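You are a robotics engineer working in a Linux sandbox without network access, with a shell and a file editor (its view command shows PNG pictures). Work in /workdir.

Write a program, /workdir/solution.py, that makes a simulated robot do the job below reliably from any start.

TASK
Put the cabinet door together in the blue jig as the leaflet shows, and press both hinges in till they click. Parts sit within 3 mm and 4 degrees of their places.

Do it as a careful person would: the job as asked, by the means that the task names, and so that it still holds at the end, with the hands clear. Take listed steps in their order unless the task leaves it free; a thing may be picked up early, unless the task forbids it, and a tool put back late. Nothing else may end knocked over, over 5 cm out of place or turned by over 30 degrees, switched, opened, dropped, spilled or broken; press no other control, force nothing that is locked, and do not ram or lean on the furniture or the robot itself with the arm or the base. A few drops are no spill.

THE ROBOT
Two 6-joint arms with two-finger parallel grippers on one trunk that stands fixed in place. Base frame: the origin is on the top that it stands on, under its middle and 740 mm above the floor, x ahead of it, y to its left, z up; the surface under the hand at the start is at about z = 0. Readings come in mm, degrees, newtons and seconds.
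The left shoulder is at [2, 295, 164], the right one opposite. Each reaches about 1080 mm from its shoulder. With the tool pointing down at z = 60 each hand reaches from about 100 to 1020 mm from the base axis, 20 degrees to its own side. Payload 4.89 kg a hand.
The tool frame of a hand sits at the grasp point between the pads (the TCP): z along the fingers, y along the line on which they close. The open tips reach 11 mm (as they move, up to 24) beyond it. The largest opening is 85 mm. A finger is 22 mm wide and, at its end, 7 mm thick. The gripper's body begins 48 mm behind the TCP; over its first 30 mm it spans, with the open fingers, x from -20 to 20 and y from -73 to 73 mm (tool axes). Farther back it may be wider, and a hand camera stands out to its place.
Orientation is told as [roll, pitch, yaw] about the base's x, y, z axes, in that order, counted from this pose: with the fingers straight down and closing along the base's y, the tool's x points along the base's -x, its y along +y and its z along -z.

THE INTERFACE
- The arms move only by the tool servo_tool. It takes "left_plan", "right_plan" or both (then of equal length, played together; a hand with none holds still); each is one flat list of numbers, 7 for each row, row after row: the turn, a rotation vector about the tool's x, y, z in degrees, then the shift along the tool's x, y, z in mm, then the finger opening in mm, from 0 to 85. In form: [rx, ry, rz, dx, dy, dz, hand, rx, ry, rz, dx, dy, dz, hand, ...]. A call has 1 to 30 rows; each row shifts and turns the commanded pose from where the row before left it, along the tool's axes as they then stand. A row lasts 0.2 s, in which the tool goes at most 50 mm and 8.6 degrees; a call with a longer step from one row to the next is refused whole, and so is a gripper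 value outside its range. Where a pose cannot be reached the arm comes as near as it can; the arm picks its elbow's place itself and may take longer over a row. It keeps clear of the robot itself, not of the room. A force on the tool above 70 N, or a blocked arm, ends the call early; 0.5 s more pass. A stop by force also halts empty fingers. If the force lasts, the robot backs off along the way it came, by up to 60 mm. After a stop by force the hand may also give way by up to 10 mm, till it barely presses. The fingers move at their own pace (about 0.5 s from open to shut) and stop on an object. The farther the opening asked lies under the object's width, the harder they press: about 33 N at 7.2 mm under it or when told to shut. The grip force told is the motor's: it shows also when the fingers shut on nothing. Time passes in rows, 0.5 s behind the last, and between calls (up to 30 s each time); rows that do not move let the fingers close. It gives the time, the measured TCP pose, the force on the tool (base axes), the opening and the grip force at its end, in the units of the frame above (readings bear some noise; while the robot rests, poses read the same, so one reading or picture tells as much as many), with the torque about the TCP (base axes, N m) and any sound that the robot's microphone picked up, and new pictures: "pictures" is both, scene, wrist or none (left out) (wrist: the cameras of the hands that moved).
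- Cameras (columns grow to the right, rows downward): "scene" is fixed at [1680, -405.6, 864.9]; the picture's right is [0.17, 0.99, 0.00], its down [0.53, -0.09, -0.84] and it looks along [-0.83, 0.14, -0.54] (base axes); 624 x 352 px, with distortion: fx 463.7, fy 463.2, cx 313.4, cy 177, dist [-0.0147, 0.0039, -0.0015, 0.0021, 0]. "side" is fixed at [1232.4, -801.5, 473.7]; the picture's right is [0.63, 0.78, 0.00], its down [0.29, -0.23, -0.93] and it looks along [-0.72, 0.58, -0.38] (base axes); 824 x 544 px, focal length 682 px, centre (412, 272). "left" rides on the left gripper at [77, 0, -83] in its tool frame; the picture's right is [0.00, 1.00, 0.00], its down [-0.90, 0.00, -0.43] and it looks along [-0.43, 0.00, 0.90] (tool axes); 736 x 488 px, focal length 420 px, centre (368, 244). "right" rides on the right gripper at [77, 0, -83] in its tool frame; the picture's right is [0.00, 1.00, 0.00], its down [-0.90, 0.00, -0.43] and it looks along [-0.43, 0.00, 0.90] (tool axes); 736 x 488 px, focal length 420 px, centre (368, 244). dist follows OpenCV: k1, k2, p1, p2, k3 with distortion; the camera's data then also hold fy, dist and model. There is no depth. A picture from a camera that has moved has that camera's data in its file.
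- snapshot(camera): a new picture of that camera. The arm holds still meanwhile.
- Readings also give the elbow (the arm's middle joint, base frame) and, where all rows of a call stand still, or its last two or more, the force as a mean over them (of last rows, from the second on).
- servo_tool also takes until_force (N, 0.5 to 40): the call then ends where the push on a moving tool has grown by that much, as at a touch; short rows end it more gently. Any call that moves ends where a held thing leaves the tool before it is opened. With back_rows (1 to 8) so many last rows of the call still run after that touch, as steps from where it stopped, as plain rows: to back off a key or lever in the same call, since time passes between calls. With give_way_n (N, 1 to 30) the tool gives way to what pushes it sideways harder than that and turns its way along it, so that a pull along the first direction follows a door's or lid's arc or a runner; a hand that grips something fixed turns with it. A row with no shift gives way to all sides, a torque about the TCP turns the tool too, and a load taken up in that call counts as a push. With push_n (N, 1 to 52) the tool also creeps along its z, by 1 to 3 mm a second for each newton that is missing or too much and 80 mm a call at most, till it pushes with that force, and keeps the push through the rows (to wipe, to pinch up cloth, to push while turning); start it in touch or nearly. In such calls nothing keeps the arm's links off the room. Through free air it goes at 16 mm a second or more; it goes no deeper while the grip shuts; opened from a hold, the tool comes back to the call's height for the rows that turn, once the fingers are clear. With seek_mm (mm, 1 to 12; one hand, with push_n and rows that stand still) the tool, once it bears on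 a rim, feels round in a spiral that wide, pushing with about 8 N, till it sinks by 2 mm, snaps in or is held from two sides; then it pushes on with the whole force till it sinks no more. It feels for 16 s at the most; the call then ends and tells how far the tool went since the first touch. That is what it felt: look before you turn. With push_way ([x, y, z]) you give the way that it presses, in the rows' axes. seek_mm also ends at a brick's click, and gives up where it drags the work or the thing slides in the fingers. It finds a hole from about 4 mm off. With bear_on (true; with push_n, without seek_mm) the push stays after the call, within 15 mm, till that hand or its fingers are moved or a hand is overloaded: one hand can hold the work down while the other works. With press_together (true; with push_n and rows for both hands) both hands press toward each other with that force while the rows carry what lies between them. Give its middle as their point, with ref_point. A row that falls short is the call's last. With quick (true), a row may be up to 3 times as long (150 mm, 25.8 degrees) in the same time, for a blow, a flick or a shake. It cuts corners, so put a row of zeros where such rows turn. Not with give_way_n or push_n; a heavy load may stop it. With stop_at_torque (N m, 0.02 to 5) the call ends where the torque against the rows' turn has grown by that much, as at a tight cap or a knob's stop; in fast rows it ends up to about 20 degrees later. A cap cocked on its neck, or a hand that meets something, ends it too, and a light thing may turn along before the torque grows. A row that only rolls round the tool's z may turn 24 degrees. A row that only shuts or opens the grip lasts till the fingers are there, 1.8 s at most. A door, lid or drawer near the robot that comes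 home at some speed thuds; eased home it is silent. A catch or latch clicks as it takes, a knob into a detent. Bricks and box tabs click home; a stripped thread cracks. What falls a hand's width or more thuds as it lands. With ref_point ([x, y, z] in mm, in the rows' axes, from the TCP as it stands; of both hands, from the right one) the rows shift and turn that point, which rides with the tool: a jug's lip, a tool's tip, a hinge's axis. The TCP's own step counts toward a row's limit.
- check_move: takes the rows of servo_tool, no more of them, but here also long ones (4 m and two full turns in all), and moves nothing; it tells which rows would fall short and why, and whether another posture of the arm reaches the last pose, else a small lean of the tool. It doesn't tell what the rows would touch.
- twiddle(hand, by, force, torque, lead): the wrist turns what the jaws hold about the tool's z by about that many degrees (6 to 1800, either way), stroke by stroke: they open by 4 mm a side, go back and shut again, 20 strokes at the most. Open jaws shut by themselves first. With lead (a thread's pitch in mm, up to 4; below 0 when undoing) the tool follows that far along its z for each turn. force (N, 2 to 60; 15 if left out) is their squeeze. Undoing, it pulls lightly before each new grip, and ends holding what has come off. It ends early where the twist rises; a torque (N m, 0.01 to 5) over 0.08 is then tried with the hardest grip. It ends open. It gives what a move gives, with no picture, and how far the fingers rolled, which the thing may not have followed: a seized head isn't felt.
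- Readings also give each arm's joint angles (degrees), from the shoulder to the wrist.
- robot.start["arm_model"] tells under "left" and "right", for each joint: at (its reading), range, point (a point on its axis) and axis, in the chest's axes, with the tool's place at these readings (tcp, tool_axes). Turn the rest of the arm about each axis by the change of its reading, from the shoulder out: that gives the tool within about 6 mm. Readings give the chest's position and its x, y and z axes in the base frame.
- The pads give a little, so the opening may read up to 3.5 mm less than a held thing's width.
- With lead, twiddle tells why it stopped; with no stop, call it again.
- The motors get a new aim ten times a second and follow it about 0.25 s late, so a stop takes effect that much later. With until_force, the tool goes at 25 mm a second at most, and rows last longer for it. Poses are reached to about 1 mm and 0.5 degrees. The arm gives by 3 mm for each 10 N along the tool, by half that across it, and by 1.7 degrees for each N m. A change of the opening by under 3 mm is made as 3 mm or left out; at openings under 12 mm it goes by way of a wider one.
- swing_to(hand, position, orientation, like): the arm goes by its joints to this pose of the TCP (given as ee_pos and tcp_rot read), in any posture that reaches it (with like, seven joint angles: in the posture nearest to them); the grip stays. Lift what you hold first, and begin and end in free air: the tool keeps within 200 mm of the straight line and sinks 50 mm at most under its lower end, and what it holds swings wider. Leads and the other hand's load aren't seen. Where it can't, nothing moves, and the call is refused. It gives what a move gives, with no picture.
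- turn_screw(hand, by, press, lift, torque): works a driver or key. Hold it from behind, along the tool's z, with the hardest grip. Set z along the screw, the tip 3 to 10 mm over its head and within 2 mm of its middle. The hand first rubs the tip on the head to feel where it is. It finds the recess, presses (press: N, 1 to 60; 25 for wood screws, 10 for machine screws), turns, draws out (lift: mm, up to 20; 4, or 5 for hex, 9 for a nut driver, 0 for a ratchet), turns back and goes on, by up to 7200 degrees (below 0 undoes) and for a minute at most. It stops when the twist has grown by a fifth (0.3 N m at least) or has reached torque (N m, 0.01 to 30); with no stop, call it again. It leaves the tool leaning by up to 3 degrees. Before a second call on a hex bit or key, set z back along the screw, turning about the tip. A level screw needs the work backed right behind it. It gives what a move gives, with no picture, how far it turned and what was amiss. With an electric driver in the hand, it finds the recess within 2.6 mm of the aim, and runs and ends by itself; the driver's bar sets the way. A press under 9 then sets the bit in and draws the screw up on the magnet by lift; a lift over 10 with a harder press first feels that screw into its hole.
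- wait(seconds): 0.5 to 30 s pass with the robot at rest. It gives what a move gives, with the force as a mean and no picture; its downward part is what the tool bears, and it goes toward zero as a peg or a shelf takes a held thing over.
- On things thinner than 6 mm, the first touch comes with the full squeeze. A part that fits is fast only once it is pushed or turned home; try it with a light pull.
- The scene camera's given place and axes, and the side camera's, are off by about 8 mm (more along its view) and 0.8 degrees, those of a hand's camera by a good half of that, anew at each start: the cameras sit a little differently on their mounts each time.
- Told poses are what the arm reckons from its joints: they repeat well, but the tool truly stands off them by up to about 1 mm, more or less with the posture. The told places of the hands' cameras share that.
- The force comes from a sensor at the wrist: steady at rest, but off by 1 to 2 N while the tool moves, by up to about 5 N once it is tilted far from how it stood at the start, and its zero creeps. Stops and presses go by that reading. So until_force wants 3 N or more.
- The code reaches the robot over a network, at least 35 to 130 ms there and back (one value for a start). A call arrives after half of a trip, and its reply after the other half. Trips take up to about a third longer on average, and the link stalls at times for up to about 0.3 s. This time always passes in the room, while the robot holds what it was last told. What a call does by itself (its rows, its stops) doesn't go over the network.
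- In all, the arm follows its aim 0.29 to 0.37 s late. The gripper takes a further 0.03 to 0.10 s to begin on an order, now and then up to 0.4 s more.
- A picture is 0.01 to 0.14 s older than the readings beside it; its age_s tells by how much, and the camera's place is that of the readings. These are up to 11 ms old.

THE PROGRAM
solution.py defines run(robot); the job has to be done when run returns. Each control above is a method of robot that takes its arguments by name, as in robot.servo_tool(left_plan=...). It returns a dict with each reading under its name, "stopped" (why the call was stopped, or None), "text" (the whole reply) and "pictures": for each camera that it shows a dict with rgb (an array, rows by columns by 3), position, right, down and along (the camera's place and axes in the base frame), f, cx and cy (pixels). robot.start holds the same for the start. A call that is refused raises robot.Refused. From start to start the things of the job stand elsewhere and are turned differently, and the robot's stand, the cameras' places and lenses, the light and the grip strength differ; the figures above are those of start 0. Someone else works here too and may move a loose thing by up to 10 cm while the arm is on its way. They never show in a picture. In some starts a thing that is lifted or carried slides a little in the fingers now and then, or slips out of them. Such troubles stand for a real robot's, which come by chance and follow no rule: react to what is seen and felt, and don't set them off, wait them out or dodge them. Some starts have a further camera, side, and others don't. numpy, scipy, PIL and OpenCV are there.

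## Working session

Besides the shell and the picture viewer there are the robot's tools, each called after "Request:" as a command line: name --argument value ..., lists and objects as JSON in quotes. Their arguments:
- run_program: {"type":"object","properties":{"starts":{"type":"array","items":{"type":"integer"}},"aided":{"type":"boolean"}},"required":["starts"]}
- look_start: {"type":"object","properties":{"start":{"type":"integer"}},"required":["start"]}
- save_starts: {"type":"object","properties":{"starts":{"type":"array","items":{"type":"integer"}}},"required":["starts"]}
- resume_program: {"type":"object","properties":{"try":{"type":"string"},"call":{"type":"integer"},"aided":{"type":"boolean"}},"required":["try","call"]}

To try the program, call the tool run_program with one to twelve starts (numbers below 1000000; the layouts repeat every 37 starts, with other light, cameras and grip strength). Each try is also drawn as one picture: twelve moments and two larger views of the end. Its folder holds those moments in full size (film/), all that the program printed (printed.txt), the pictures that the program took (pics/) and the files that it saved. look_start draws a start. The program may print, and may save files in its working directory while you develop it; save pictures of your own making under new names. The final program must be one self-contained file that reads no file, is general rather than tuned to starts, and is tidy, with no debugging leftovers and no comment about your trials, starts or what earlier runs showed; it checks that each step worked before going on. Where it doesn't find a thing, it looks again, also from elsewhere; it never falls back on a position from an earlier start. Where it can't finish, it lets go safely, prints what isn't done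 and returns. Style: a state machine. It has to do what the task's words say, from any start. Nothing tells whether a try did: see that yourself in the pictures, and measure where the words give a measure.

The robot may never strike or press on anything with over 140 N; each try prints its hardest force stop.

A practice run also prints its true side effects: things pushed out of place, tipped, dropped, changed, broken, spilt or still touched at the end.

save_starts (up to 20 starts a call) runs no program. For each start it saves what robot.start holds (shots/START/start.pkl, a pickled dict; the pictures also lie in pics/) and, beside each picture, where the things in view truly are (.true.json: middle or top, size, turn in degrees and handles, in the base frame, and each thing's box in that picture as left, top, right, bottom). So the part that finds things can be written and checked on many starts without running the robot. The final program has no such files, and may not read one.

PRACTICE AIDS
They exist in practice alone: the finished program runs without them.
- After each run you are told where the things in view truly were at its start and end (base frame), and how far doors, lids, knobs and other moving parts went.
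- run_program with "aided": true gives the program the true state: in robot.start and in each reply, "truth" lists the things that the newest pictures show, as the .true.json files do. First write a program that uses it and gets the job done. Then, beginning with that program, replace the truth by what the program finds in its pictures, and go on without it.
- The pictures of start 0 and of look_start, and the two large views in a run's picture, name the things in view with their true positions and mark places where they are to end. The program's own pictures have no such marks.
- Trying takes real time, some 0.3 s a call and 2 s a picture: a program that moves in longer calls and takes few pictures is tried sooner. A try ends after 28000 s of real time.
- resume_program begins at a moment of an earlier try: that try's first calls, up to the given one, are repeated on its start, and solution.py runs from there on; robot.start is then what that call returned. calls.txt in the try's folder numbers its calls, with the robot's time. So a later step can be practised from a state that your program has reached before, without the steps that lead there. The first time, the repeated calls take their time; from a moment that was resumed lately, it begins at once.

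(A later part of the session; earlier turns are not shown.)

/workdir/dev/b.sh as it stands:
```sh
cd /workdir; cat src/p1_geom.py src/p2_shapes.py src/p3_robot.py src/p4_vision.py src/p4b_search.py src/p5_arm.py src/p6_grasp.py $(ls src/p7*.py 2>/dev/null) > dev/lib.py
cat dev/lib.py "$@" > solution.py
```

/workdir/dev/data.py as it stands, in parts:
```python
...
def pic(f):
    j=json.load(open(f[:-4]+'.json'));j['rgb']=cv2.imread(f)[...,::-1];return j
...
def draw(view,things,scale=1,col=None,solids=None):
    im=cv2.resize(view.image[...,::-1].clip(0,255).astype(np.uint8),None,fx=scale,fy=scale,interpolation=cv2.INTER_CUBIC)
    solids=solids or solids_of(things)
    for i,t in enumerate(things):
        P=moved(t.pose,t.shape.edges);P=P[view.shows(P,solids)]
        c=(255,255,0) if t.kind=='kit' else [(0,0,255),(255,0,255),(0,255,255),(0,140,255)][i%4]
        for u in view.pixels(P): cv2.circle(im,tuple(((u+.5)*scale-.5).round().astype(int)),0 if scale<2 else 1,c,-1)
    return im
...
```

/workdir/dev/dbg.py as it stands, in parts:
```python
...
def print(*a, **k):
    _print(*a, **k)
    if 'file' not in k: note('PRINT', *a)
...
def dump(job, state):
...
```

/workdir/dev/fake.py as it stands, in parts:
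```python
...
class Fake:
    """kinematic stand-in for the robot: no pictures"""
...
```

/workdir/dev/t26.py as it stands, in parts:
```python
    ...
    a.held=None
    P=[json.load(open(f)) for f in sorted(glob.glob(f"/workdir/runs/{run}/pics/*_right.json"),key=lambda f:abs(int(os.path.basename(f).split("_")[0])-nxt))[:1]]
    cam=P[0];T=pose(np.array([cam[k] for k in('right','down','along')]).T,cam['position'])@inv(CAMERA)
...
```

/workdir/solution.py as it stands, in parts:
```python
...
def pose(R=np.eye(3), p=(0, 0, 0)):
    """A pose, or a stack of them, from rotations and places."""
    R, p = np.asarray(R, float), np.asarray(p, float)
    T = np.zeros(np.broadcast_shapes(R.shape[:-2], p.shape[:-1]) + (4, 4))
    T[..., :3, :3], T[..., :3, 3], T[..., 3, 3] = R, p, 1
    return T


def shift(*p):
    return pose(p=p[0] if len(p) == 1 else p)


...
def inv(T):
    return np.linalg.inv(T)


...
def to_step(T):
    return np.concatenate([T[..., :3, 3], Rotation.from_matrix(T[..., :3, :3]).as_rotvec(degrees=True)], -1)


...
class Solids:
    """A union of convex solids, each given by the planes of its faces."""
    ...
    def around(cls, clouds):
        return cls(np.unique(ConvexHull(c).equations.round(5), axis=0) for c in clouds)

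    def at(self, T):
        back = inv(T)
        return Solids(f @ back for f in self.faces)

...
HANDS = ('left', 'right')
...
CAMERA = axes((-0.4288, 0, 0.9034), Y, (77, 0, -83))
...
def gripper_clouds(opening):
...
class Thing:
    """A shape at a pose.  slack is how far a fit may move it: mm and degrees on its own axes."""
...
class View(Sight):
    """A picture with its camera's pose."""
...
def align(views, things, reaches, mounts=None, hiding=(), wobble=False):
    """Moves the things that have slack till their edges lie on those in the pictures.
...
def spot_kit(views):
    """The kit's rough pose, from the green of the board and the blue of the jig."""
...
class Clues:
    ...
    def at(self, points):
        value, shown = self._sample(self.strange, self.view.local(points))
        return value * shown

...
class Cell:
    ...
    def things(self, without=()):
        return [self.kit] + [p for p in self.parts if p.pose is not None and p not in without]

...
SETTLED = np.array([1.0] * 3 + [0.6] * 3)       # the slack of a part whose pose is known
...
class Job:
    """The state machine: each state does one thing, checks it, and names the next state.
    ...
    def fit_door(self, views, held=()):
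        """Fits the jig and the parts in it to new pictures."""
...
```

Request:
run_program --starts '[85,86,88,89,91,92,93,94,95,96,99,180]'

```text
start 85: the program ran to its end; ended at 1123 s after 510 calls; force stops 0; side effects: none; picture: runs/043_start85/film.png
truly, at the start (base frame, mm): plain stile middle [646.0, -217.0, 41.0], turned 135.0 degrees; tenoned rail middle [984.0, -439.0, 22.0], turned -7.0 degrees; tenoned rail middle [756.0, -414.0, 22.0], turned -32.0 degrees; door panel middle [368.0, -78.0, 74.0], turned 135.0 degrees; bored stile middle [693.0, -170.0, 41.0], turned -45.0 degrees; press-in hinge middle [336.0, 71.0, 16.0], turned -30.0 degrees; press-in hinge middle [436.0, 33.0, 29.0], turned -45.0 degrees; door leaflet middle [617.0, -663.0, 133.0], turned 137.0 degrees; door jig middle [555.0, -308.0, 119.0], turned 135.0 degrees; door kit board middle [605.0, -258.0, 17.0], turned 135.0 degrees; carton leaflet middle [367.0, -758.0, 133.0], turned -45.0 degrees
truly, at the end (base frame, mm): plain stile middle [576.0, -286.0, 53.0], turned -45.0 degrees; tenoned rail middle [491.0, -200.0, 134.0], turned -45.0 degrees; tenoned rail middle [662.0, -372.0, 134.0], turned 135.0 degrees; door panel middle [577.0, -286.0, 132.0], turned -45.0 degrees; bored stile middle [577.0, -287.0, 215.0], turned -45.0 degrees; press-in hinge middle [526.0, -217.0, 244.0], turned -45.0 degrees; press-in hinge middle [646.0, -338.0, 244.0], turned -45.0 degrees; door jig middle [555.0, -308.0, 119.0], turned 135.0 degrees; door leaflet middle [617.0, -663.0, 133.0], turned 137.0 degrees

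start 86: the program ran to its end; ended at 1223 s after 519 calls; force stops 0; side effects: none; picture: runs/043_start86/film.png
truly, at the start (base frame, mm): plain stile middle [575.0, -146.0, 41.0], turned 135.0 degrees; tenoned rail middle [842.0, -369.0, 36.0], turned -29.0 degrees; tenoned rail middle [723.0, -390.0, 22.0], turned -43.0 degrees; door panel middle [297.0, -7.0, 74.0], turned 135.0 degrees; bored stile middle [622.0, -99.0, 41.0], turned -45.0 degrees; press-in hinge middle [390.0, 19.0, 29.0], turned 117.0 degrees; press-in hinge middle [346.0, 176.0, 27.0], turned 59.0 degrees; door leaflet middle [560.0, -649.0, 133.0], turned 136.0 degrees; door jig middle [484.0, -237.0, 119.0], turned 135.0 degrees; carton leaflet middle [296.0, -687.0, 133.0], turned -45.0 degrees; door kit board middle [534.0, -187.0, 17.0], turned 135.0 degrees
truly, at the end (base frame, mm): plain stile middle [506.0, -215.0, 53.0], turned 135.0 degrees; tenoned rail middle [420.0, -129.0, 134.0], turned -45.0 degrees; tenoned rail middle [592.0, -302.0, 134.0], turned 135.0 degrees; door panel middle [507.0, -216.0, 132.0], turned -45.0 degrees; bored stile middle [506.0, -215.0, 215.0], turned -45.0 degrees; press-in hinge middle [576.0, -266.0, 244.0], turned -45.0 degrees; press-in hinge middle [456.0, -146.0, 244.0], turned -45.0 degrees; door leaflet middle [560.0, -649.0, 133.0], turned 136.0 degrees; door jig middle [485.0, -237.0, 119.0], turned 135.0 degrees; carton leaflet middle [296.0, -687.0, 133.0], turned -45.0 degrees
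carry: the hinge slipped in the right hand

start 88: the program ran to its end; ended at 1146 s after 504 calls; force stops 0; side effects: none; picture: runs/043_start88/film.png
truly, at the start (base frame, mm): plain stile middle [566.0, -231.0, 41.0], turned 132.0 degrees; tenoned rail middle [696.0, -407.0, 22.0], turned -151.0 degrees; tenoned rail middle [869.0, -444.0, 16.0], turned 68.0 degrees; door panel middle [226.0, -7.0, 74.0], turned 135.0 degrees; bored stile middle [551.0, -99.0, 41.0], turned -45.0 degrees; press-in hinge middle [238.0, 85.0, 29.0], turned -175.0 degrees; press-in hinge middle [252.0, 208.0, 15.0], turned -61.0 degrees; door leaflet middle [476.0, -620.0, 133.0], turned 137.0 degrees; door jig middle [414.0, -237.0, 119.0], turned 135.0 degrees; door kit board middle [463.0, -187.0, 17.0], turned 135.0 degrees; carton leaflet middle [226.0, -687.0, 133.0], turned -45.0 degrees
truly, at the end (base frame, mm): plain stile middle [435.0, -216.0, 53.0], turned -45.0 degrees; tenoned rail middle [349.0, -129.0, 134.0], turned -45.0 degrees; tenoned rail middle [521.0, -302.0, 134.0], turned 135.0 degrees; door panel middle [436.0, -217.0, 132.0], turned -45.0 degrees; bored stile middle [436.0, -216.0, 215.0], turned -45.0 degrees; press-in hinge middle [505.0, -267.0, 244.0], turned -45.0 degrees; press-in hinge middle [385.0, -147.0, 244.0], turned -45.0 degrees; door leaflet middle [476.0, -620.0, 133.0], turned 137.0 degrees; door jig middle [414.0, -237.0, 119.0], turned 135.0 degrees; carton leaflet middle [226.0, -687.0, 133.0], turned -45.0 degrees

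start 89: the program ran to its end; ended at 1016 s after 472 calls; force stops 0; side effects: none; picture: runs/043_start89/film.png
truly, at the start (base frame, mm): plain stile middle [548.0, -145.0, 41.0], turned -39.0 degrees; tenoned rail middle [721.0, -394.0, 22.0], turned -38.0 degrees; tenoned rail middle [867.0, -417.0, 22.0], turned 124.0 degrees; door panel middle [297.0, -7.0, 74.0], turned 135.0 degrees; bored stile middle [622.0, -99.0, 41.0], turned -45.0 degrees; press-in hinge middle [429.0, 40.0, 29.0], turned -45.0 degrees; press-in hinge middle [356.0, 149.0, 27.0], turned 71.0 degrees; door jig middle [484.0, -237.0, 119.0], turned 135.0 degrees; door leaflet middle [600.0, -644.0, 133.0], turned 139.0 degrees; door kit board middle [534.0, -187.0, 17.0], turned 135.0 degrees; carton leaflet middle [296.0, -687.0, 133.0], turned -45.0 degrees
truly, at the end (base frame, mm): plain stile middle [505.0, -215.0, 53.0], turned 135.0 degrees; tenoned rail middle [591.0, -301.0, 134.0], turned 135.0 degrees; tenoned rail middle [420.0, -130.0, 134.0], turned -45.0 degrees; door panel middle [506.0, -216.0, 132.0], turned 135.0 degrees; bored stile middle [506.0, -215.0, 215.0], turned -45.0 degrees; press-in hinge middle [455.0, -146.0, 244.0], turned -45.0 degrees; press-in hinge middle [575.0, -267.0, 244.0], turned -45.0 degrees; door jig middle [484.0, -237.0, 119.0], turned 135.0 degrees; carton leaflet middle [296.0, -687.0, 133.0], turned -45.0 degrees; door leaflet middle [600.0, -644.0, 133.0], turned 139.0 degrees

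start 91: the program ran to its end; ended at 1158 s after 526 calls; force stops 0; side effects: none; picture: runs/043_start91/film.png
truly, at the start (base frame, mm): plain stile middle [575.0, -146.0, 41.0], turned 135.0 degrees; tenoned rail middle [687.0, -362.0, 22.0], turned 167.0 degrees; tenoned rail middle [787.0, -191.0, 18.0], turned -164.0 degrees; door panel middle [297.0, -7.0, 74.0], turned 135.0 degrees; bored stile middle [622.0, -99.0, 41.0], turned -45.0 degrees; press-in hinge middle [332.0, 125.0, 27.0], turned 74.0 degrees; door jig middle [484.0, -237.0, 119.0], turned 135.0 degrees; door kit board middle [534.0, -187.0, 17.0], turned 135.0 degrees; door leaflet middle [542.0, -589.0, 133.0], turned 131.0 degrees
truly, at the end (base frame, mm): plain stile middle [506.0, -216.0, 53.0], turned 135.0 degrees; tenoned rail middle [592.0, -302.0, 134.0], turned 135.0 degrees; tenoned rail middle [420.0, -130.0, 134.0], turned -45.0 degrees; door panel middle [506.0, -216.0, 132.0], turned -45.0 degrees; bored stile middle [507.0, -216.0, 215.0], turned -45.0 degrees; press-in hinge middle [456.0, -147.0, 244.0], turned -45.0 degrees; press-in hinge middle [576.0, -267.0, 244.0], turned -45.0 degrees; door leaflet middle [542.0, -589.0, 133.0], turned 131.0 degrees; door jig middle [484.0, -237.0, 119.0], turned 135.0 degrees; carton leaflet middle [296.0, -687.0, 133.0], turned -45.0 degrees

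start 92: the program ran to its end; ended at 1100 s after 492 calls; force stops 0; side effects: none; picture: runs/043_start92/film.png
truly, at the start (base frame, mm): plain stile middle [544.0, -128.0, 41.0], turned -55.0 degrees; tenoned rail middle [928.0, -381.0, 21.0], turned 76.0 degrees; tenoned rail middle [724.0, -419.0, 22.0], turned 132.0 degrees; door panel middle [297.0, -7.0, 74.0], turned 135.0 degrees; bored stile middle [622.0, -99.0, 41.0], turned -45.0 degrees; press-in hinge middle [429.0, 40.0, 29.0], turned -45.0 degrees; press-in hinge middle [235.0, -50.0, 24.0], turned -119.0 degrees; door leaflet middle [585.0, -635.0, 133.0], turned 134.0 degrees; door jig middle [484.0, -237.0, 119.0], turned 135.0 degrees; door kit board middle [534.0, -187.0, 17.0], turned 135.0 degrees
truly, at the end (base frame, mm): plain stile middle [505.0, -216.0, 53.0], turned 135.0 degrees; tenoned rail middle [592.0, -302.0, 134.0], turned 135.0 degrees; tenoned rail middle [420.0, -130.0, 134.0], turned -45.0 degrees; door panel middle [507.0, -217.0, 132.0], turned -45.0 degrees; bored stile middle [507.0, -218.0, 215.0], turned -45.0 degrees; press-in hinge middle [457.0, -148.0, 244.0], turned -45.0 degrees; press-in hinge middle [577.0, -269.0, 244.0], turned -45.0 degrees; door jig middle [484.0, -237.0, 119.0], turned 135.0 degrees; door leaflet middle [585.0, -635.0, 133.0], turned 134.0 degrees; carton leaflet middle [296.0, -687.0, 133.0], turned -45.0 degrees

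start 93: the program ran to its end; ended at 1481 s after 662 calls; force stops 0; side effects: none; picture: runs/043_start93/film.png
truly, at the start (base frame, mm): plain stile middle [564.0, -162.0, 41.0], turned 140.0 degrees; tenoned rail middle [691.0, -366.0, 22.0], turned 175.0 degrees; tenoned rail middle [798.0, -400.0, 22.0], turned 56.0 degrees; door panel middle [262.0, 28.0, 74.0], turned 135.0 degrees; bored stile middle [587.0, -64.0, 41.0], turned -45.0 degrees; press-in hinge middle [394.0, 75.0, 29.0], turned -45.0 degrees; press-in hinge middle [343.0, 195.0, 27.0], turned -44.0 degrees; door leaflet middle [509.0, -565.0, 133.0], turned 133.0 degrees; door kit board middle [499.0, -152.0, 17.0], turned 135.0 degrees; door jig middle [449.0, -202.0, 119.0], turned 135.0 degrees
truly, at the end (base frame, mm): plain stile middle [470.0, -181.0, 53.0], turned -45.0 degrees; tenoned rail middle [556.0, -267.0, 134.0], turned 135.0 degrees; tenoned rail middle [385.0, -94.0, 134.0], turned -45.0 degrees; door panel middle [471.0, -181.0, 132.0], turned -45.0 degrees; bored stile middle [470.0, -180.0, 215.0], turned -45.0 degrees; press-in hinge middle [419.0, -110.0, 244.0], turned -45.0 degrees; press-in hinge middle [539.0, -231.0, 244.0], turned -45.0 degrees; door leaflet middle [509.0, -565.0, 133.0], turned 133.0 degrees; carton leaflet middle [261.0, -651.0, 133.0], turned -45.0 degrees; door jig middle [449.0, -202.0, 119.0], turned 135.0 degrees
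carry: the rail slipped in the left hand

start 94: the program ran to its end; ended at 1279 s after 562 calls; force stops 0; side effects: none; picture: runs/043_start94/film.png
truly, at the start (base frame, mm): plain stile middle [575.0, -146.0, 41.0], turned 135.0 degrees; tenoned rail middle [917.0, -449.0, 16.0], turned 41.0 degrees; tenoned rail middle [699.0, -338.0, 22.0], turned 13.0 degrees; door panel middle [297.0, -7.0, 74.0], turned 135.0 degrees; bored stile middle [622.0, -99.0, 41.0], turned -45.0 degrees; press-in hinge middle [306.0, 131.0, 24.0], turned -24.0 degrees; press-in hinge middle [281.0, -86.0, 24.0], turned -116.0 degrees; door leaflet middle [589.0, -622.0, 133.0], turned 135.0 degrees; door jig middle [484.0, -237.0, 119.0], turned 135.0 degrees; carton leaflet middle [296.0, -687.0, 133.0], turned -45.0 degrees; door kit board middle [534.0, -187.0, 17.0], turned 135.0 degrees
truly, at the end (base frame, mm): plain stile middle [505.0, -215.0, 53.0], turned 135.0 degrees; tenoned rail middle [592.0, -302.0, 134.0], turned 135.0 degrees; tenoned rail middle [421.0, -130.0, 134.0], turned -45.0 degrees; door panel middle [506.0, -216.0, 132.0], turned -45.0 degrees; bored stile middle [506.0, -216.0, 215.0], turned -45.0 degrees; press-in hinge middle [455.0, -146.0, 244.0], turned -45.0 degrees; press-in hinge middle [576.0, -266.0, 244.0], turned -45.0 degrees; door leaflet middle [589.0, -622.0, 133.0], turned 135.0 degrees; door jig middle [484.0, -237.0, 119.0], turned 135.0 degrees; carton leaflet middle [296.0, -687.0, 133.0], turned -45.0 degrees
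carry: the hinge slipped in the right hand

start 95: the program ran to its end; ended at 1155 s after 522 calls; force stops 0; side effects: none; picture: runs/043_start95/film.png
truly, at the start (base frame, mm): plain stile middle [575.0, -146.0, 41.0], turned 135.0 degrees; tenoned rail middle [771.0, -382.0, 22.0], turned -134.0 degrees; tenoned rail middle [879.0, -405.0, 22.0], turned 141.0 degrees; door panel middle [297.0, -7.0, 74.0], turned 135.0 degrees; bored stile middle [622.0, -99.0, 41.0], turned -45.0 degrees; press-in hinge middle [347.0, 42.0, 29.0], turned 151.0 degrees; press-in hinge middle [318.0, 162.0, 24.0], turned -55.0 degrees; door leaflet middle [572.0, -630.0, 133.0], turned 139.0 degrees; door jig middle [484.0, -237.0, 119.0], turned 135.0 degrees; door kit board middle [534.0, -187.0, 17.0], turned 135.0 degrees; carton leaflet middle [296.0, -687.0, 133.0], turned -45.0 degrees
truly, at the end (base frame, mm): plain stile middle [506.0, -216.0, 53.0], turned 135.0 degrees; tenoned rail middle [591.0, -301.0, 134.0], turned 135.0 degrees; tenoned rail middle [420.0, -130.0, 134.0], turned -45.0 degrees; door panel middle [506.0, -216.0, 132.0], turned -45.0 degrees; bored stile middle [505.0, -215.0, 215.0], turned -45.0 degrees; press-in hinge middle [575.0, -266.0, 244.0], turned -45.0 degrees; press-in hinge middle [455.0, -146.0, 244.0], turned -45.0 degrees; door leaflet middle [572.0, -630.0, 133.0], turned 139.0 degrees; door jig middle [485.0, -237.0, 119.0], turned 135.0 degrees; carton leaflet middle [296.0, -687.0, 133.0], turned -45.0 degrees

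start 96: the program ran to its end; ended at 1700 s after 735 calls; force stops 0; side effects: none; picture: runs/043_start96/film.png
truly, at the start (base frame, mm): plain stile middle [575.0, -146.0, 41.0], turned 135.0 degrees; tenoned rail middle [715.0, -395.0, 22.0], turned -132.0 degrees; tenoned rail middle [938.0, -413.0, 17.0], turned -139.0 degrees; door panel middle [297.0, -7.0, 74.0], turned 135.0 degrees; bored stile middle [622.0, -99.0, 41.0], turned -45.0 degrees; press-in hinge middle [429.0, 40.0, 29.0], turned -45.0 degrees; press-in hinge middle [365.0, 104.0, 29.0], turned -45.0 degrees; door jig middle [484.0, -237.0, 119.0], turned 135.0 degrees; door kit board middle [534.0, -187.0, 17.0], turned 135.0 degrees; door leaflet middle [579.0, -648.0, 133.0], turned 140.0 degrees
truly, at the end (base frame, mm): plain stile middle [506.0, -216.0, 53.0], turned 135.0 degrees; tenoned rail middle [592.0, -302.0, 134.0], turned 135.0 degrees; tenoned rail middle [420.0, -129.0, 134.0], turned -45.0 degrees; door panel middle [506.0, -215.0, 132.0], turned -45.0 degrees; bored stile middle [506.0, -215.0, 215.0], turned -45.0 degrees; press-in hinge middle [575.0, -266.0, 244.0], turned -45.0 degrees; press-in hinge middle [455.0, -146.0, 244.0], turned -45.0 degrees; door jig middle [484.0, -237.0, 119.0], turned 135.0 degrees; door leaflet middle [579.0, -648.0, 133.0], turned 140.0 degrees; carton leaflet middle [296.0, -687.0, 133.0], turned -45.0 degrees
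line_up: the hinge slipped in the right hand
locate: the hinge is not where it was
locate: the hinge is not where it was
locate: the hinge is not where it was
locate: the hinge is not where it was

start 99: the program ran to its end; ended at 1206 s after 572 calls; force stops 0; side effects: none; picture: runs/043_start99/film.png
truly, at the start (base frame, mm): plain stile middle [575.0, -146.0, 41.0], turned 135.0 degrees; tenoned rail middle [756.0, -396.0, 22.0], turned -160.0 degrees; tenoned rail middle [780.0, -471.0, 31.0], turned -72.0 degrees; door panel middle [297.0, -7.0, 74.0], turned 135.0 degrees; bored stile middle [622.0, -99.0, 41.0], turned -45.0 degrees; press-in hinge middle [429.0, 40.0, 29.0], turned -45.0 degrees; press-in hinge middle [301.0, 121.0, 24.0], turned 136.0 degrees; door jig middle [484.0, -237.0, 119.0], turned 135.0 degrees; door leaflet middle [573.0, -638.0, 133.0], turned 131.0 degrees; door kit board middle [534.0, -187.0, 17.0], turned 135.0 degrees
truly, at the end (base frame, mm): plain stile middle [506.0, -216.0, 53.0], turned 135.0 degrees; tenoned rail middle [592.0, -302.0, 134.0], turned 135.0 degrees; tenoned rail middle [420.0, -129.0, 134.0], turned -45.0 degrees; door panel middle [507.0, -217.0, 132.0], turned -45.0 degrees; bored stile middle [506.0, -216.0, 215.0], turned -45.0 degrees; press-in hinge middle [456.0, -147.0, 244.0], turned -45.0 degrees; press-in hinge middle [576.0, -267.0, 244.0], turned -45.0 degrees; door jig middle [484.0, -237.0, 119.0], turned 135.0 degrees; door leaflet middle [573.0, -638.0, 133.0], turned 131.0 degrees; carton leaflet middle [296.0, -687.0, 133.0], turned -45.0 degrees

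start 180: the program ran to its end; ended at 1405 s after 601 calls; force stops 0; side effects: none; picture: runs/043_start180/film.png
truly, at the start (base frame, mm): plain stile middle [734.0, -240.0, 41.0], turned -44.0 degrees; tenoned rail middle [904.0, -363.0, 36.0], turned -36.0 degrees; tenoned rail middle [843.0, -461.0, 22.0], turned 24.0 degrees; door panel middle [438.0, -78.0, 74.0], turned 135.0 degrees; bored stile middle [763.0, -170.0, 41.0], turned -45.0 degrees; press-in hinge middle [655.0, 16.0, 12.0], turned 46.0 degrees; press-in hinge middle [344.0, -115.0, 23.0], turned -53.0 degrees; door jig middle [626.0, -307.0, 119.0], turned 135.0 degrees; door leaflet middle [665.0, -655.0, 133.0], turned 136.0 degrees; door kit board middle [675.0, -258.0, 17.0], turned 135.0 degrees; carton leaflet middle [438.0, -757.0, 133.0], turned -45.0 degrees
truly, at the end (base frame, mm): plain stile middle [647.0, -286.0, 53.0], turned -45.0 degrees; tenoned rail middle [733.0, -372.0, 134.0], turned 135.0 degrees; tenoned rail middle [561.0, -200.0, 134.0], turned -45.0 degrees; door panel middle [647.0, -286.0, 132.0], turned -45.0 degrees; bored stile middle [647.0, -286.0, 215.0], turned -45.0 degrees; press-in hinge middle [717.0, -337.0, 244.0], turned -45.0 degrees; press-in hinge middle [597.0, -217.0, 244.0], turned -45.0 degrees; door jig middle [626.0, -307.0, 119.0], turned 135.0 degrees
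```

```bash
cd /workdir; python3 - <<'EOF'
import numpy as np
E={85:[(555,-308),(576,-286),(491,-200),(662,-372),(577,-286),(577,-287),(526,-217),(646,-338)],
86:[(485,-237),(506,-215),(420,-129),(592,-302),(507,-216),(506,-215),(456,-146),(576,-266)],
88:[(414,-237),(435,-216),(349,-129),(521,-302),(436,-217),(436,-216),(385,-147),(505,-267)],
89:[(484,-237),(505,-215),(420,-130),(591,-301),(506,-216),(506,-215),(455,-146),(575,-267)],
91:[(484,-237),(506,-216),(420,-130),(592,-302),(506,-216),(507,-216),(456,-147),(576,-267)],
92:[(484,-237),(505,-216),(420,-130),(592,-302),(507,-217),(507,-218),(457,-148),(577,-269)],
93:[(449,-202),(470,-181),(385,-94),(556,-267),(471,-181),(470,-180),(419,-110),(539,-231)],
94:[(484,-237),(505,-215),(421,-130),(592,-302),(506,-216),(506,-216),(455,-146),(576,-266)],
95:[(485,-237),(506,-216),(420,-130),(591,-301),(506,-216),(505,-215),(455,-146),(575,-266)],
96:[(484,-237),(506,-216),(420,-129),(592,-302),(506,-215),(506,-215),(455,-146),(575,-266)],
99:[(484,-237),(506,-216),(420,-129),(592,-302),(507,-217),(506,-216),(456,-147),(576,-267)],
180:[(626,-307),(647,-286),(561,-200),(733,-372),(647,-286),(647,-286),(597,-217),(717,-337)]}
N=np.array([(21.2,21.2),(21.2-85.9,21.2+85.9),(21.2+85.9,21.2-85.9),(21.2,21.2),(21.2,21.2),(-29,90.7),(91.2,-29.5)])
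for s,v in E.items():
    v=np.array(v,float);j=v[0].copy()
    if 484<=j[0]<=485: j=np.array([484.45,-237.0])
    print(s,np.linalg.norm(v[1:]-j-N,axis=1).round(1))
EOF
tail -30 runs/043_start92/calls.txt | tr '\n' ';'; ls runs/043_start92/pics | grep png | sort -n | tail -8
```

```text
85 [0.8 1.1 0.7 1.1 0.8 0.3 0.5]
86 [0.9 0.9 0.5 1.4 0.9 0.6 0.6]
88 [0.3 0.9 0.3 1.4 0.8 0.7 0.5]
89 [1.  0.3 0.9 0.4 0.9 0.5 0.8]
91 [0.4 0.3 0.5 0.4 1.4 0.9 0.6]
92 [0.7 0.3 0.5 1.8 2.6 2.3 2.8]
93 [0.3 1.1 0.3 0.8 0.8 1.6 1.3]
94 [1.  1.3 0.5 0.4 0.4 0.5 0.6]
95 [0.4 0.3 0.9 0.4 1.  0.5 0.8]
96 [0.4 0.9 0.5 0.9 0.9 0.5 0.8]
99 [0.4 0.9 0.5 1.8 0.4 0.9 0.6]
180 [0.3 0.3 0.3 0.3 0.3 0.7 0.5]
463 1028.1 s servo_tool;464 1033.2 s servo_tool;465 1035.0 s servo_tool;466 1036.7 s servo_tool;467 1041.6 s servo_tool;468 1043.4 s servo_tool;469 1045.1 s servo_tool;470 1046.6 s servo_tool;471 1048.3 s servo_tool;472 1049.8 s servo_tool;473 1056.2 s servo_tool;474 1057.7 s servo_tool;475 1059.2 s servo_tool;476 1060.7 s servo_tool;477 1062.5 s servo_tool;478 1065.8 s servo_tool;479 1071.1 s servo_tool;480 1075.1 s servo_tool;481 1076.8 s servo_tool;482 1078.6 s servo_tool;483 1078.6 s snapshot;484 1082.8 s servo_tool;485 1084.5 s servo_tool;486 1088.2 s servo_tool;487 1089.9 s servo_tool;488 1091.6 s servo_tool;489 1093.3 s servo_tool;490 1093.4 s snapshot;491 1096.4 s servo_tool;492 1099.9 s servo_tool;483_left.png
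488_right.png
489_left.png
491_left.png
508_left.png
509_right.png
534_left.png
542_right.png
```

View /workdir/runs/043_start92/film.png

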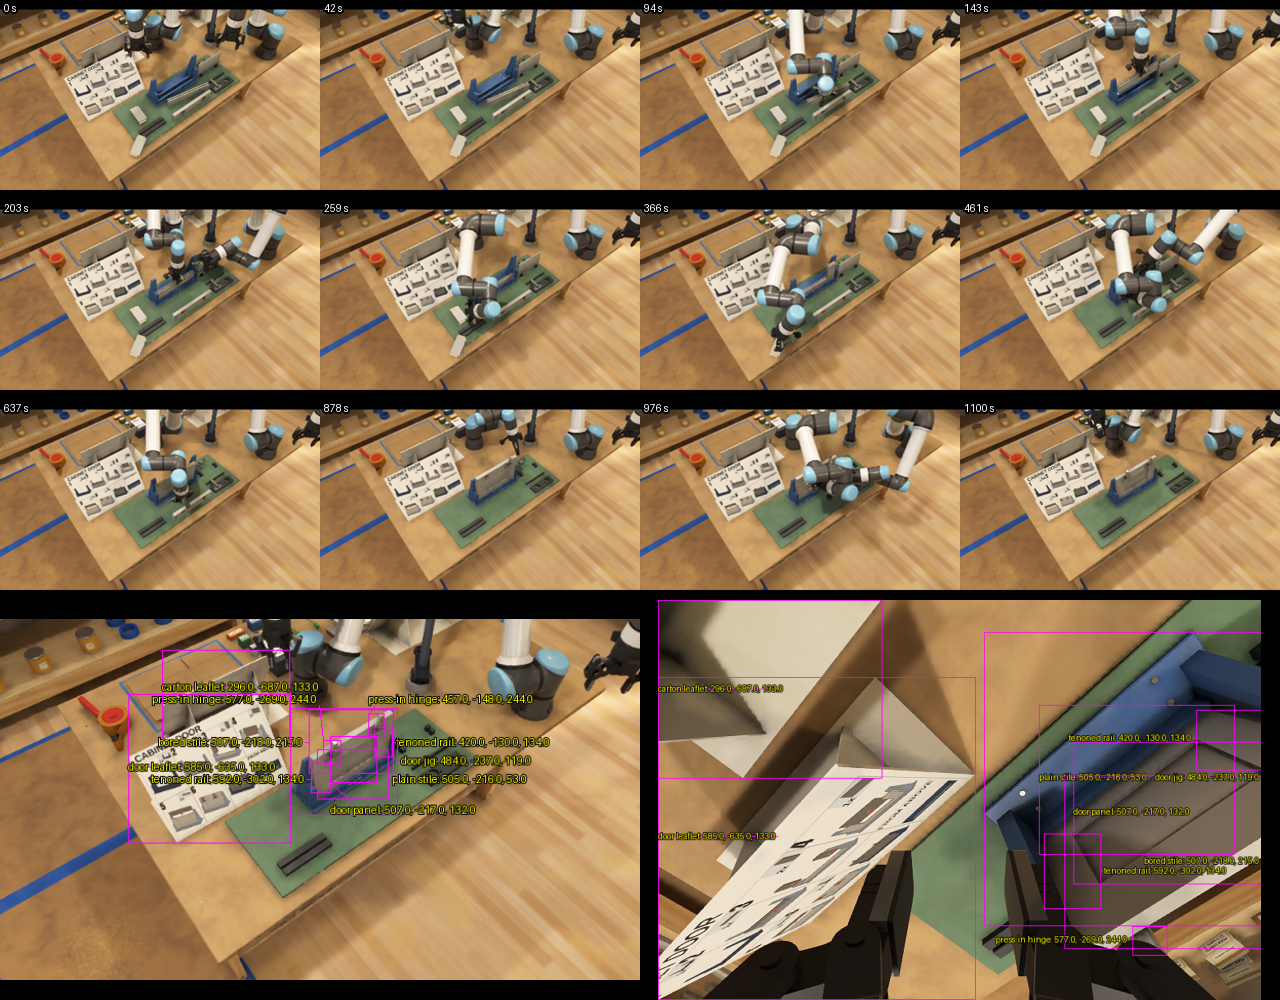

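View /workdir/runs/043_start96/film.png

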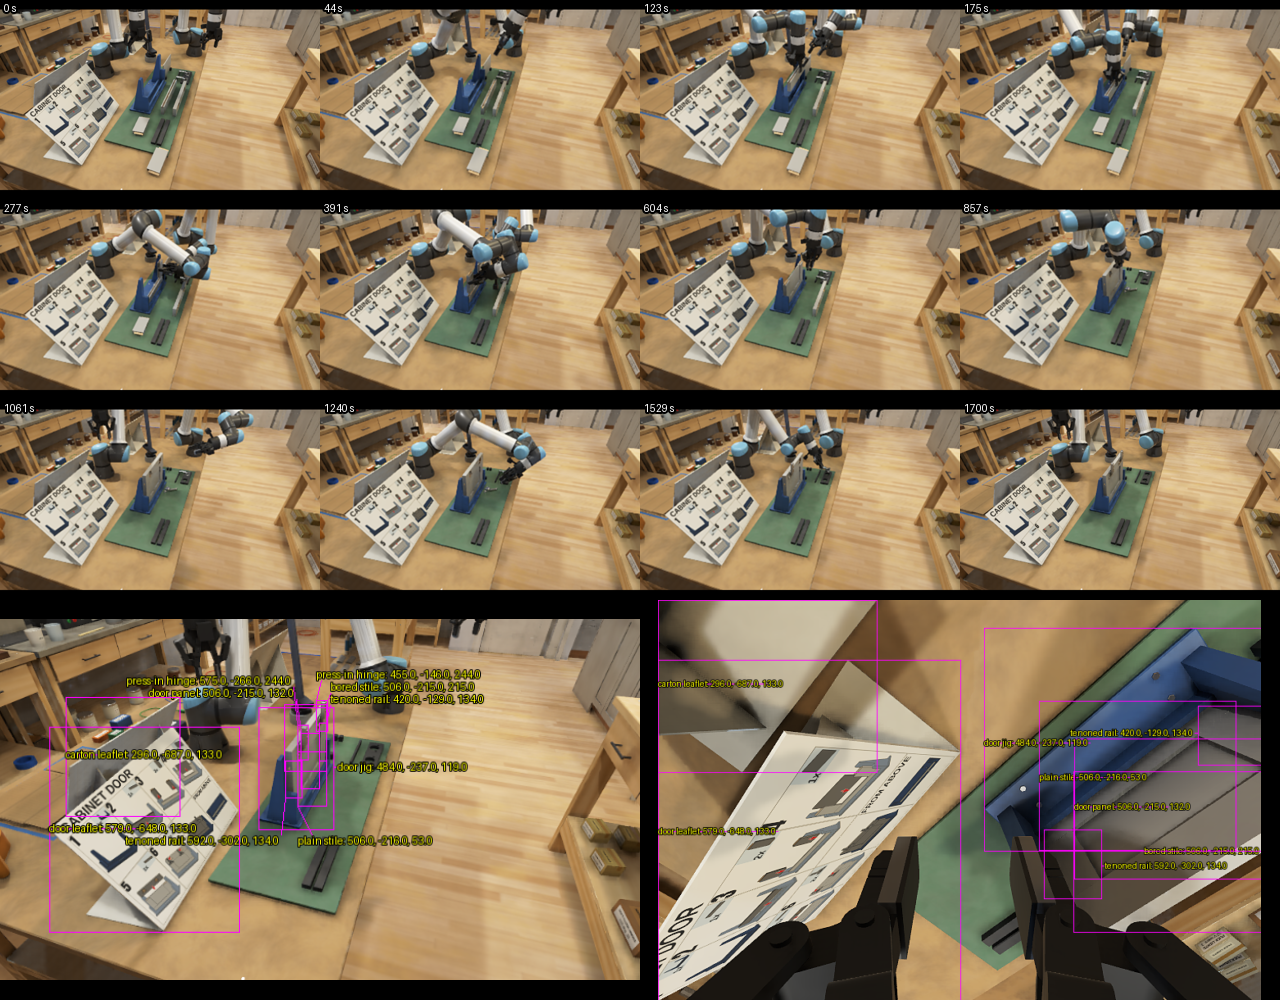

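```bash
cd /workdir; sh dev/b.sh; cp dev/final_043.py solution.py; ls runs/043_start92/pics | grep png | sort -n | tr '\n' ' '; cat > dev/t34.py <<'EOF'
from data import *
run=sys.argv[1]
P=f'/workdir/runs/{run}/pics/'
fs=sorted([f for f in os.listdir(P) if f.endswith('.png') and not f.startswith('000')],key=lambda f:int(f.split('_')[0]))
mounts={h:np.eye(4) for h in HANDS}
def view(f,op):
    h=f[:-4].split('_')[1]
    return View(pic(P+f),h,mounts[h],Solids.around(gripper_clouds(op)).at(inv(CAMERA@mounts[h])),None)
V=[view(f,85) for f in fs[:9]]
kit=Thing('kit',spot_kit(V),np.array([30,30,2,.1,.1,3]))
align(V,[kit],np.repeat([16,12,8,6,5,3,2],3),mounts,wobble=True);kit.slack=None
print(to_step(kit.pose),kit.support,[to_step(m) for m in mounts.values()])
pickle.dump((kit.pose,mounts),open(f'/tmp/{run}.pkl','wb'))
job=Job(Fake(0,S));c=job.cell;c.kit=kit;c.mounts=mounts;c.parts=[]
for start in (1,0,-1,-2,-3,-4):
    c.parts=[]
    for p in job.places:
        p.part=Thing(p.kind,kit.pose@shift(start*(p is job.upper or p in job.hinges),0,0)@p.pose,SETTLED);c.parts.append(p.part)
    V=[view(f,op) for f,op in zip(fs[-2:],(30,35))]
    job.fit_door(V)
    print(start,[(inv(kit.pose)@p.part.pose)[0,3].round(2)-p.pose[0,3] for p in job.places].__repr__().replace('np.float64',''),[round(p.part.support,2) for p in job.places],[v.wobble for v in V])
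cv2.imwrite('/tmp/a.png',np.hstack([draw(v,c.things(),1) for v in V]))
EOF
cd dev; OMP_NUM_THREADS=1 python3 t34.py 043_start92 | sed -E 's/([0-9]\.[0-9]{2})[0-9]+/\1/g'
```

```text
000_left.png 000_right.png 000_scene.png 000_side.png 005_left.png 010_left.png 013_left.png 016_left.png 018_left.png 024_right.png 026_right.png 029_right.png 032_right.png 035_right.png 040_right.png 046_right.png 049_right.png 061_right.png 066_left.png 070_right.png 071_left.png 075_left.png 119_left.png 120_right.png 127_right.png 130_right.png 136_right.png 138_right.png 149_right.png 153_left.png 158_right.png 159_left.png 162_left.png 184_left.png 185_right.png 191_right.png 193_right.png 196_right.png 198_right.png 209_right.png 214_left.png 218_right.png 219_left.png 225_left.png 240_left.png 241_right.png 247_right.png 250_right.png 255_right.png 257_right.png 268_right.png 272_left.png 276_right.png 277_left.png 280_left.png 327_left.png 328_right.png 334_right.png 339_right.png 342_right.png 344_right.png 350_right.png 352_left.png 356_right.png 357_left.png 359_left.png 374_left.png 375_right.png 379_right.png 381_right.png 388_right.png 390_right.png 395_right.png 397_left.png 401_right.png 402_left.png 407_left.png 422_left.png 423_right.png 446_right.png 449_right.png 452_right.png 454_right.png 466_right.png 468_right.png 472_right.png 474_right.png 480_right.png 483_left.png 488_right.png 489_left.png 491_left.png 508_left.png 509_right.png 534_left.png 542_right.png [ 533.35 -189.56    0.48    0.      0.18  135.02] 0.83 [array([-0.16, -2.06,  7.08, -0.33, -0.08,  0.01]), array([ 0.73, -3.04, -4.17,  0.06, -0.35,  0.08])]
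1 [(-0.0), (-0.37), (-0.06), (0.0), (-1.8), (-2.57), (-2.0)] [np.float64(0.94), np.float64(0.71), np.float64(0.7), np.float64(0.0), np.float64(0.89), np.float64(0.85), np.float64(0.81)] [array([ 0.14,  0.3 ,  0.05, -0.04,  0.05, -0.04]), array([-0.05,  0.  ,  0.22, -0.04, -0.  ,  0.03])]
0 [(-0.0), (-0.40), (-0.09), (0.0), (-1.97), (-2.65), (-2.04)] [np.float64(0.94), np.float64(0.71), np.float64(0.7), np.float64(0.0), np.float64(0.88), np.float64(0.86), np.float64(0.8)] [array([ 0.11,  0.3 ,  0.05, -0.04,  0.05, -0.04]), array([-0.07,  0.05,  0.2 , -0.04, -0.  ,  0.03])]
-1 [(-0.0), (-0.37), (-0.03), (0.0), (-1.66), (-2.12), (-1.95)] [np.float64(0.94), np.float64(0.72), np.float64(0.71), np.float64(0.0), np.float64(0.89), np.float64(0.79), np.float64(0.81)] [array([ 0.19,  0.29,  0.06, -0.04,  0.05, -0.04]), array([-0.05,  0.02,  0.22, -0.04, -0.  ,  0.03])]
-2 [(-0.0), (-0.37), (-0.06), (0.0), (-1.82), (-2.57), (-2.01)] [np.float64(0.94), np.float64(0.72), np.float64(0.71), np.float64(0.0), np.float64(0.89), np.float64(0.86), np.float64(0.81)] [array([ 0.14,  0.3 ,  0.05, -0.04,  0.05, -0.04]), array([-0.05,  0.01,  0.22, -0.04, -0.  ,  0.03])]
-3 [(-0.0), (-0.40), (-0.09), (0.0), (-1.97), (-2.67), (-2.06)] [np.float64(0.94), np.float64(0.71), np.float64(0.71), np.float64(0.0), np.float64(0.88), np.float64(0.86), np.float64(0.81)] [array([ 0.11,  0.3 ,  0.05, -0.04,  0.05, -0.04]), array([-0.08,  0.05,  0.2 , -0.04, -0.  ,  0.03])]
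-4 [(-0.0), (-0.5), (-0.15), (0.0), (-2.44), (-2.89), (-2.15)] [np.float64(0.95), np.float64(0.72), np.float64(0.7), np.float64(0.0), np.float64(0.87), np.float64(0.85), np.float64(0.8)] [array([ 0.05,  0.3 ,  0.08, -0.05,  0.05, -0.05]), array([-0.14,  0.17,  0.15, -0.05, -0.  ,  0.03])]
```

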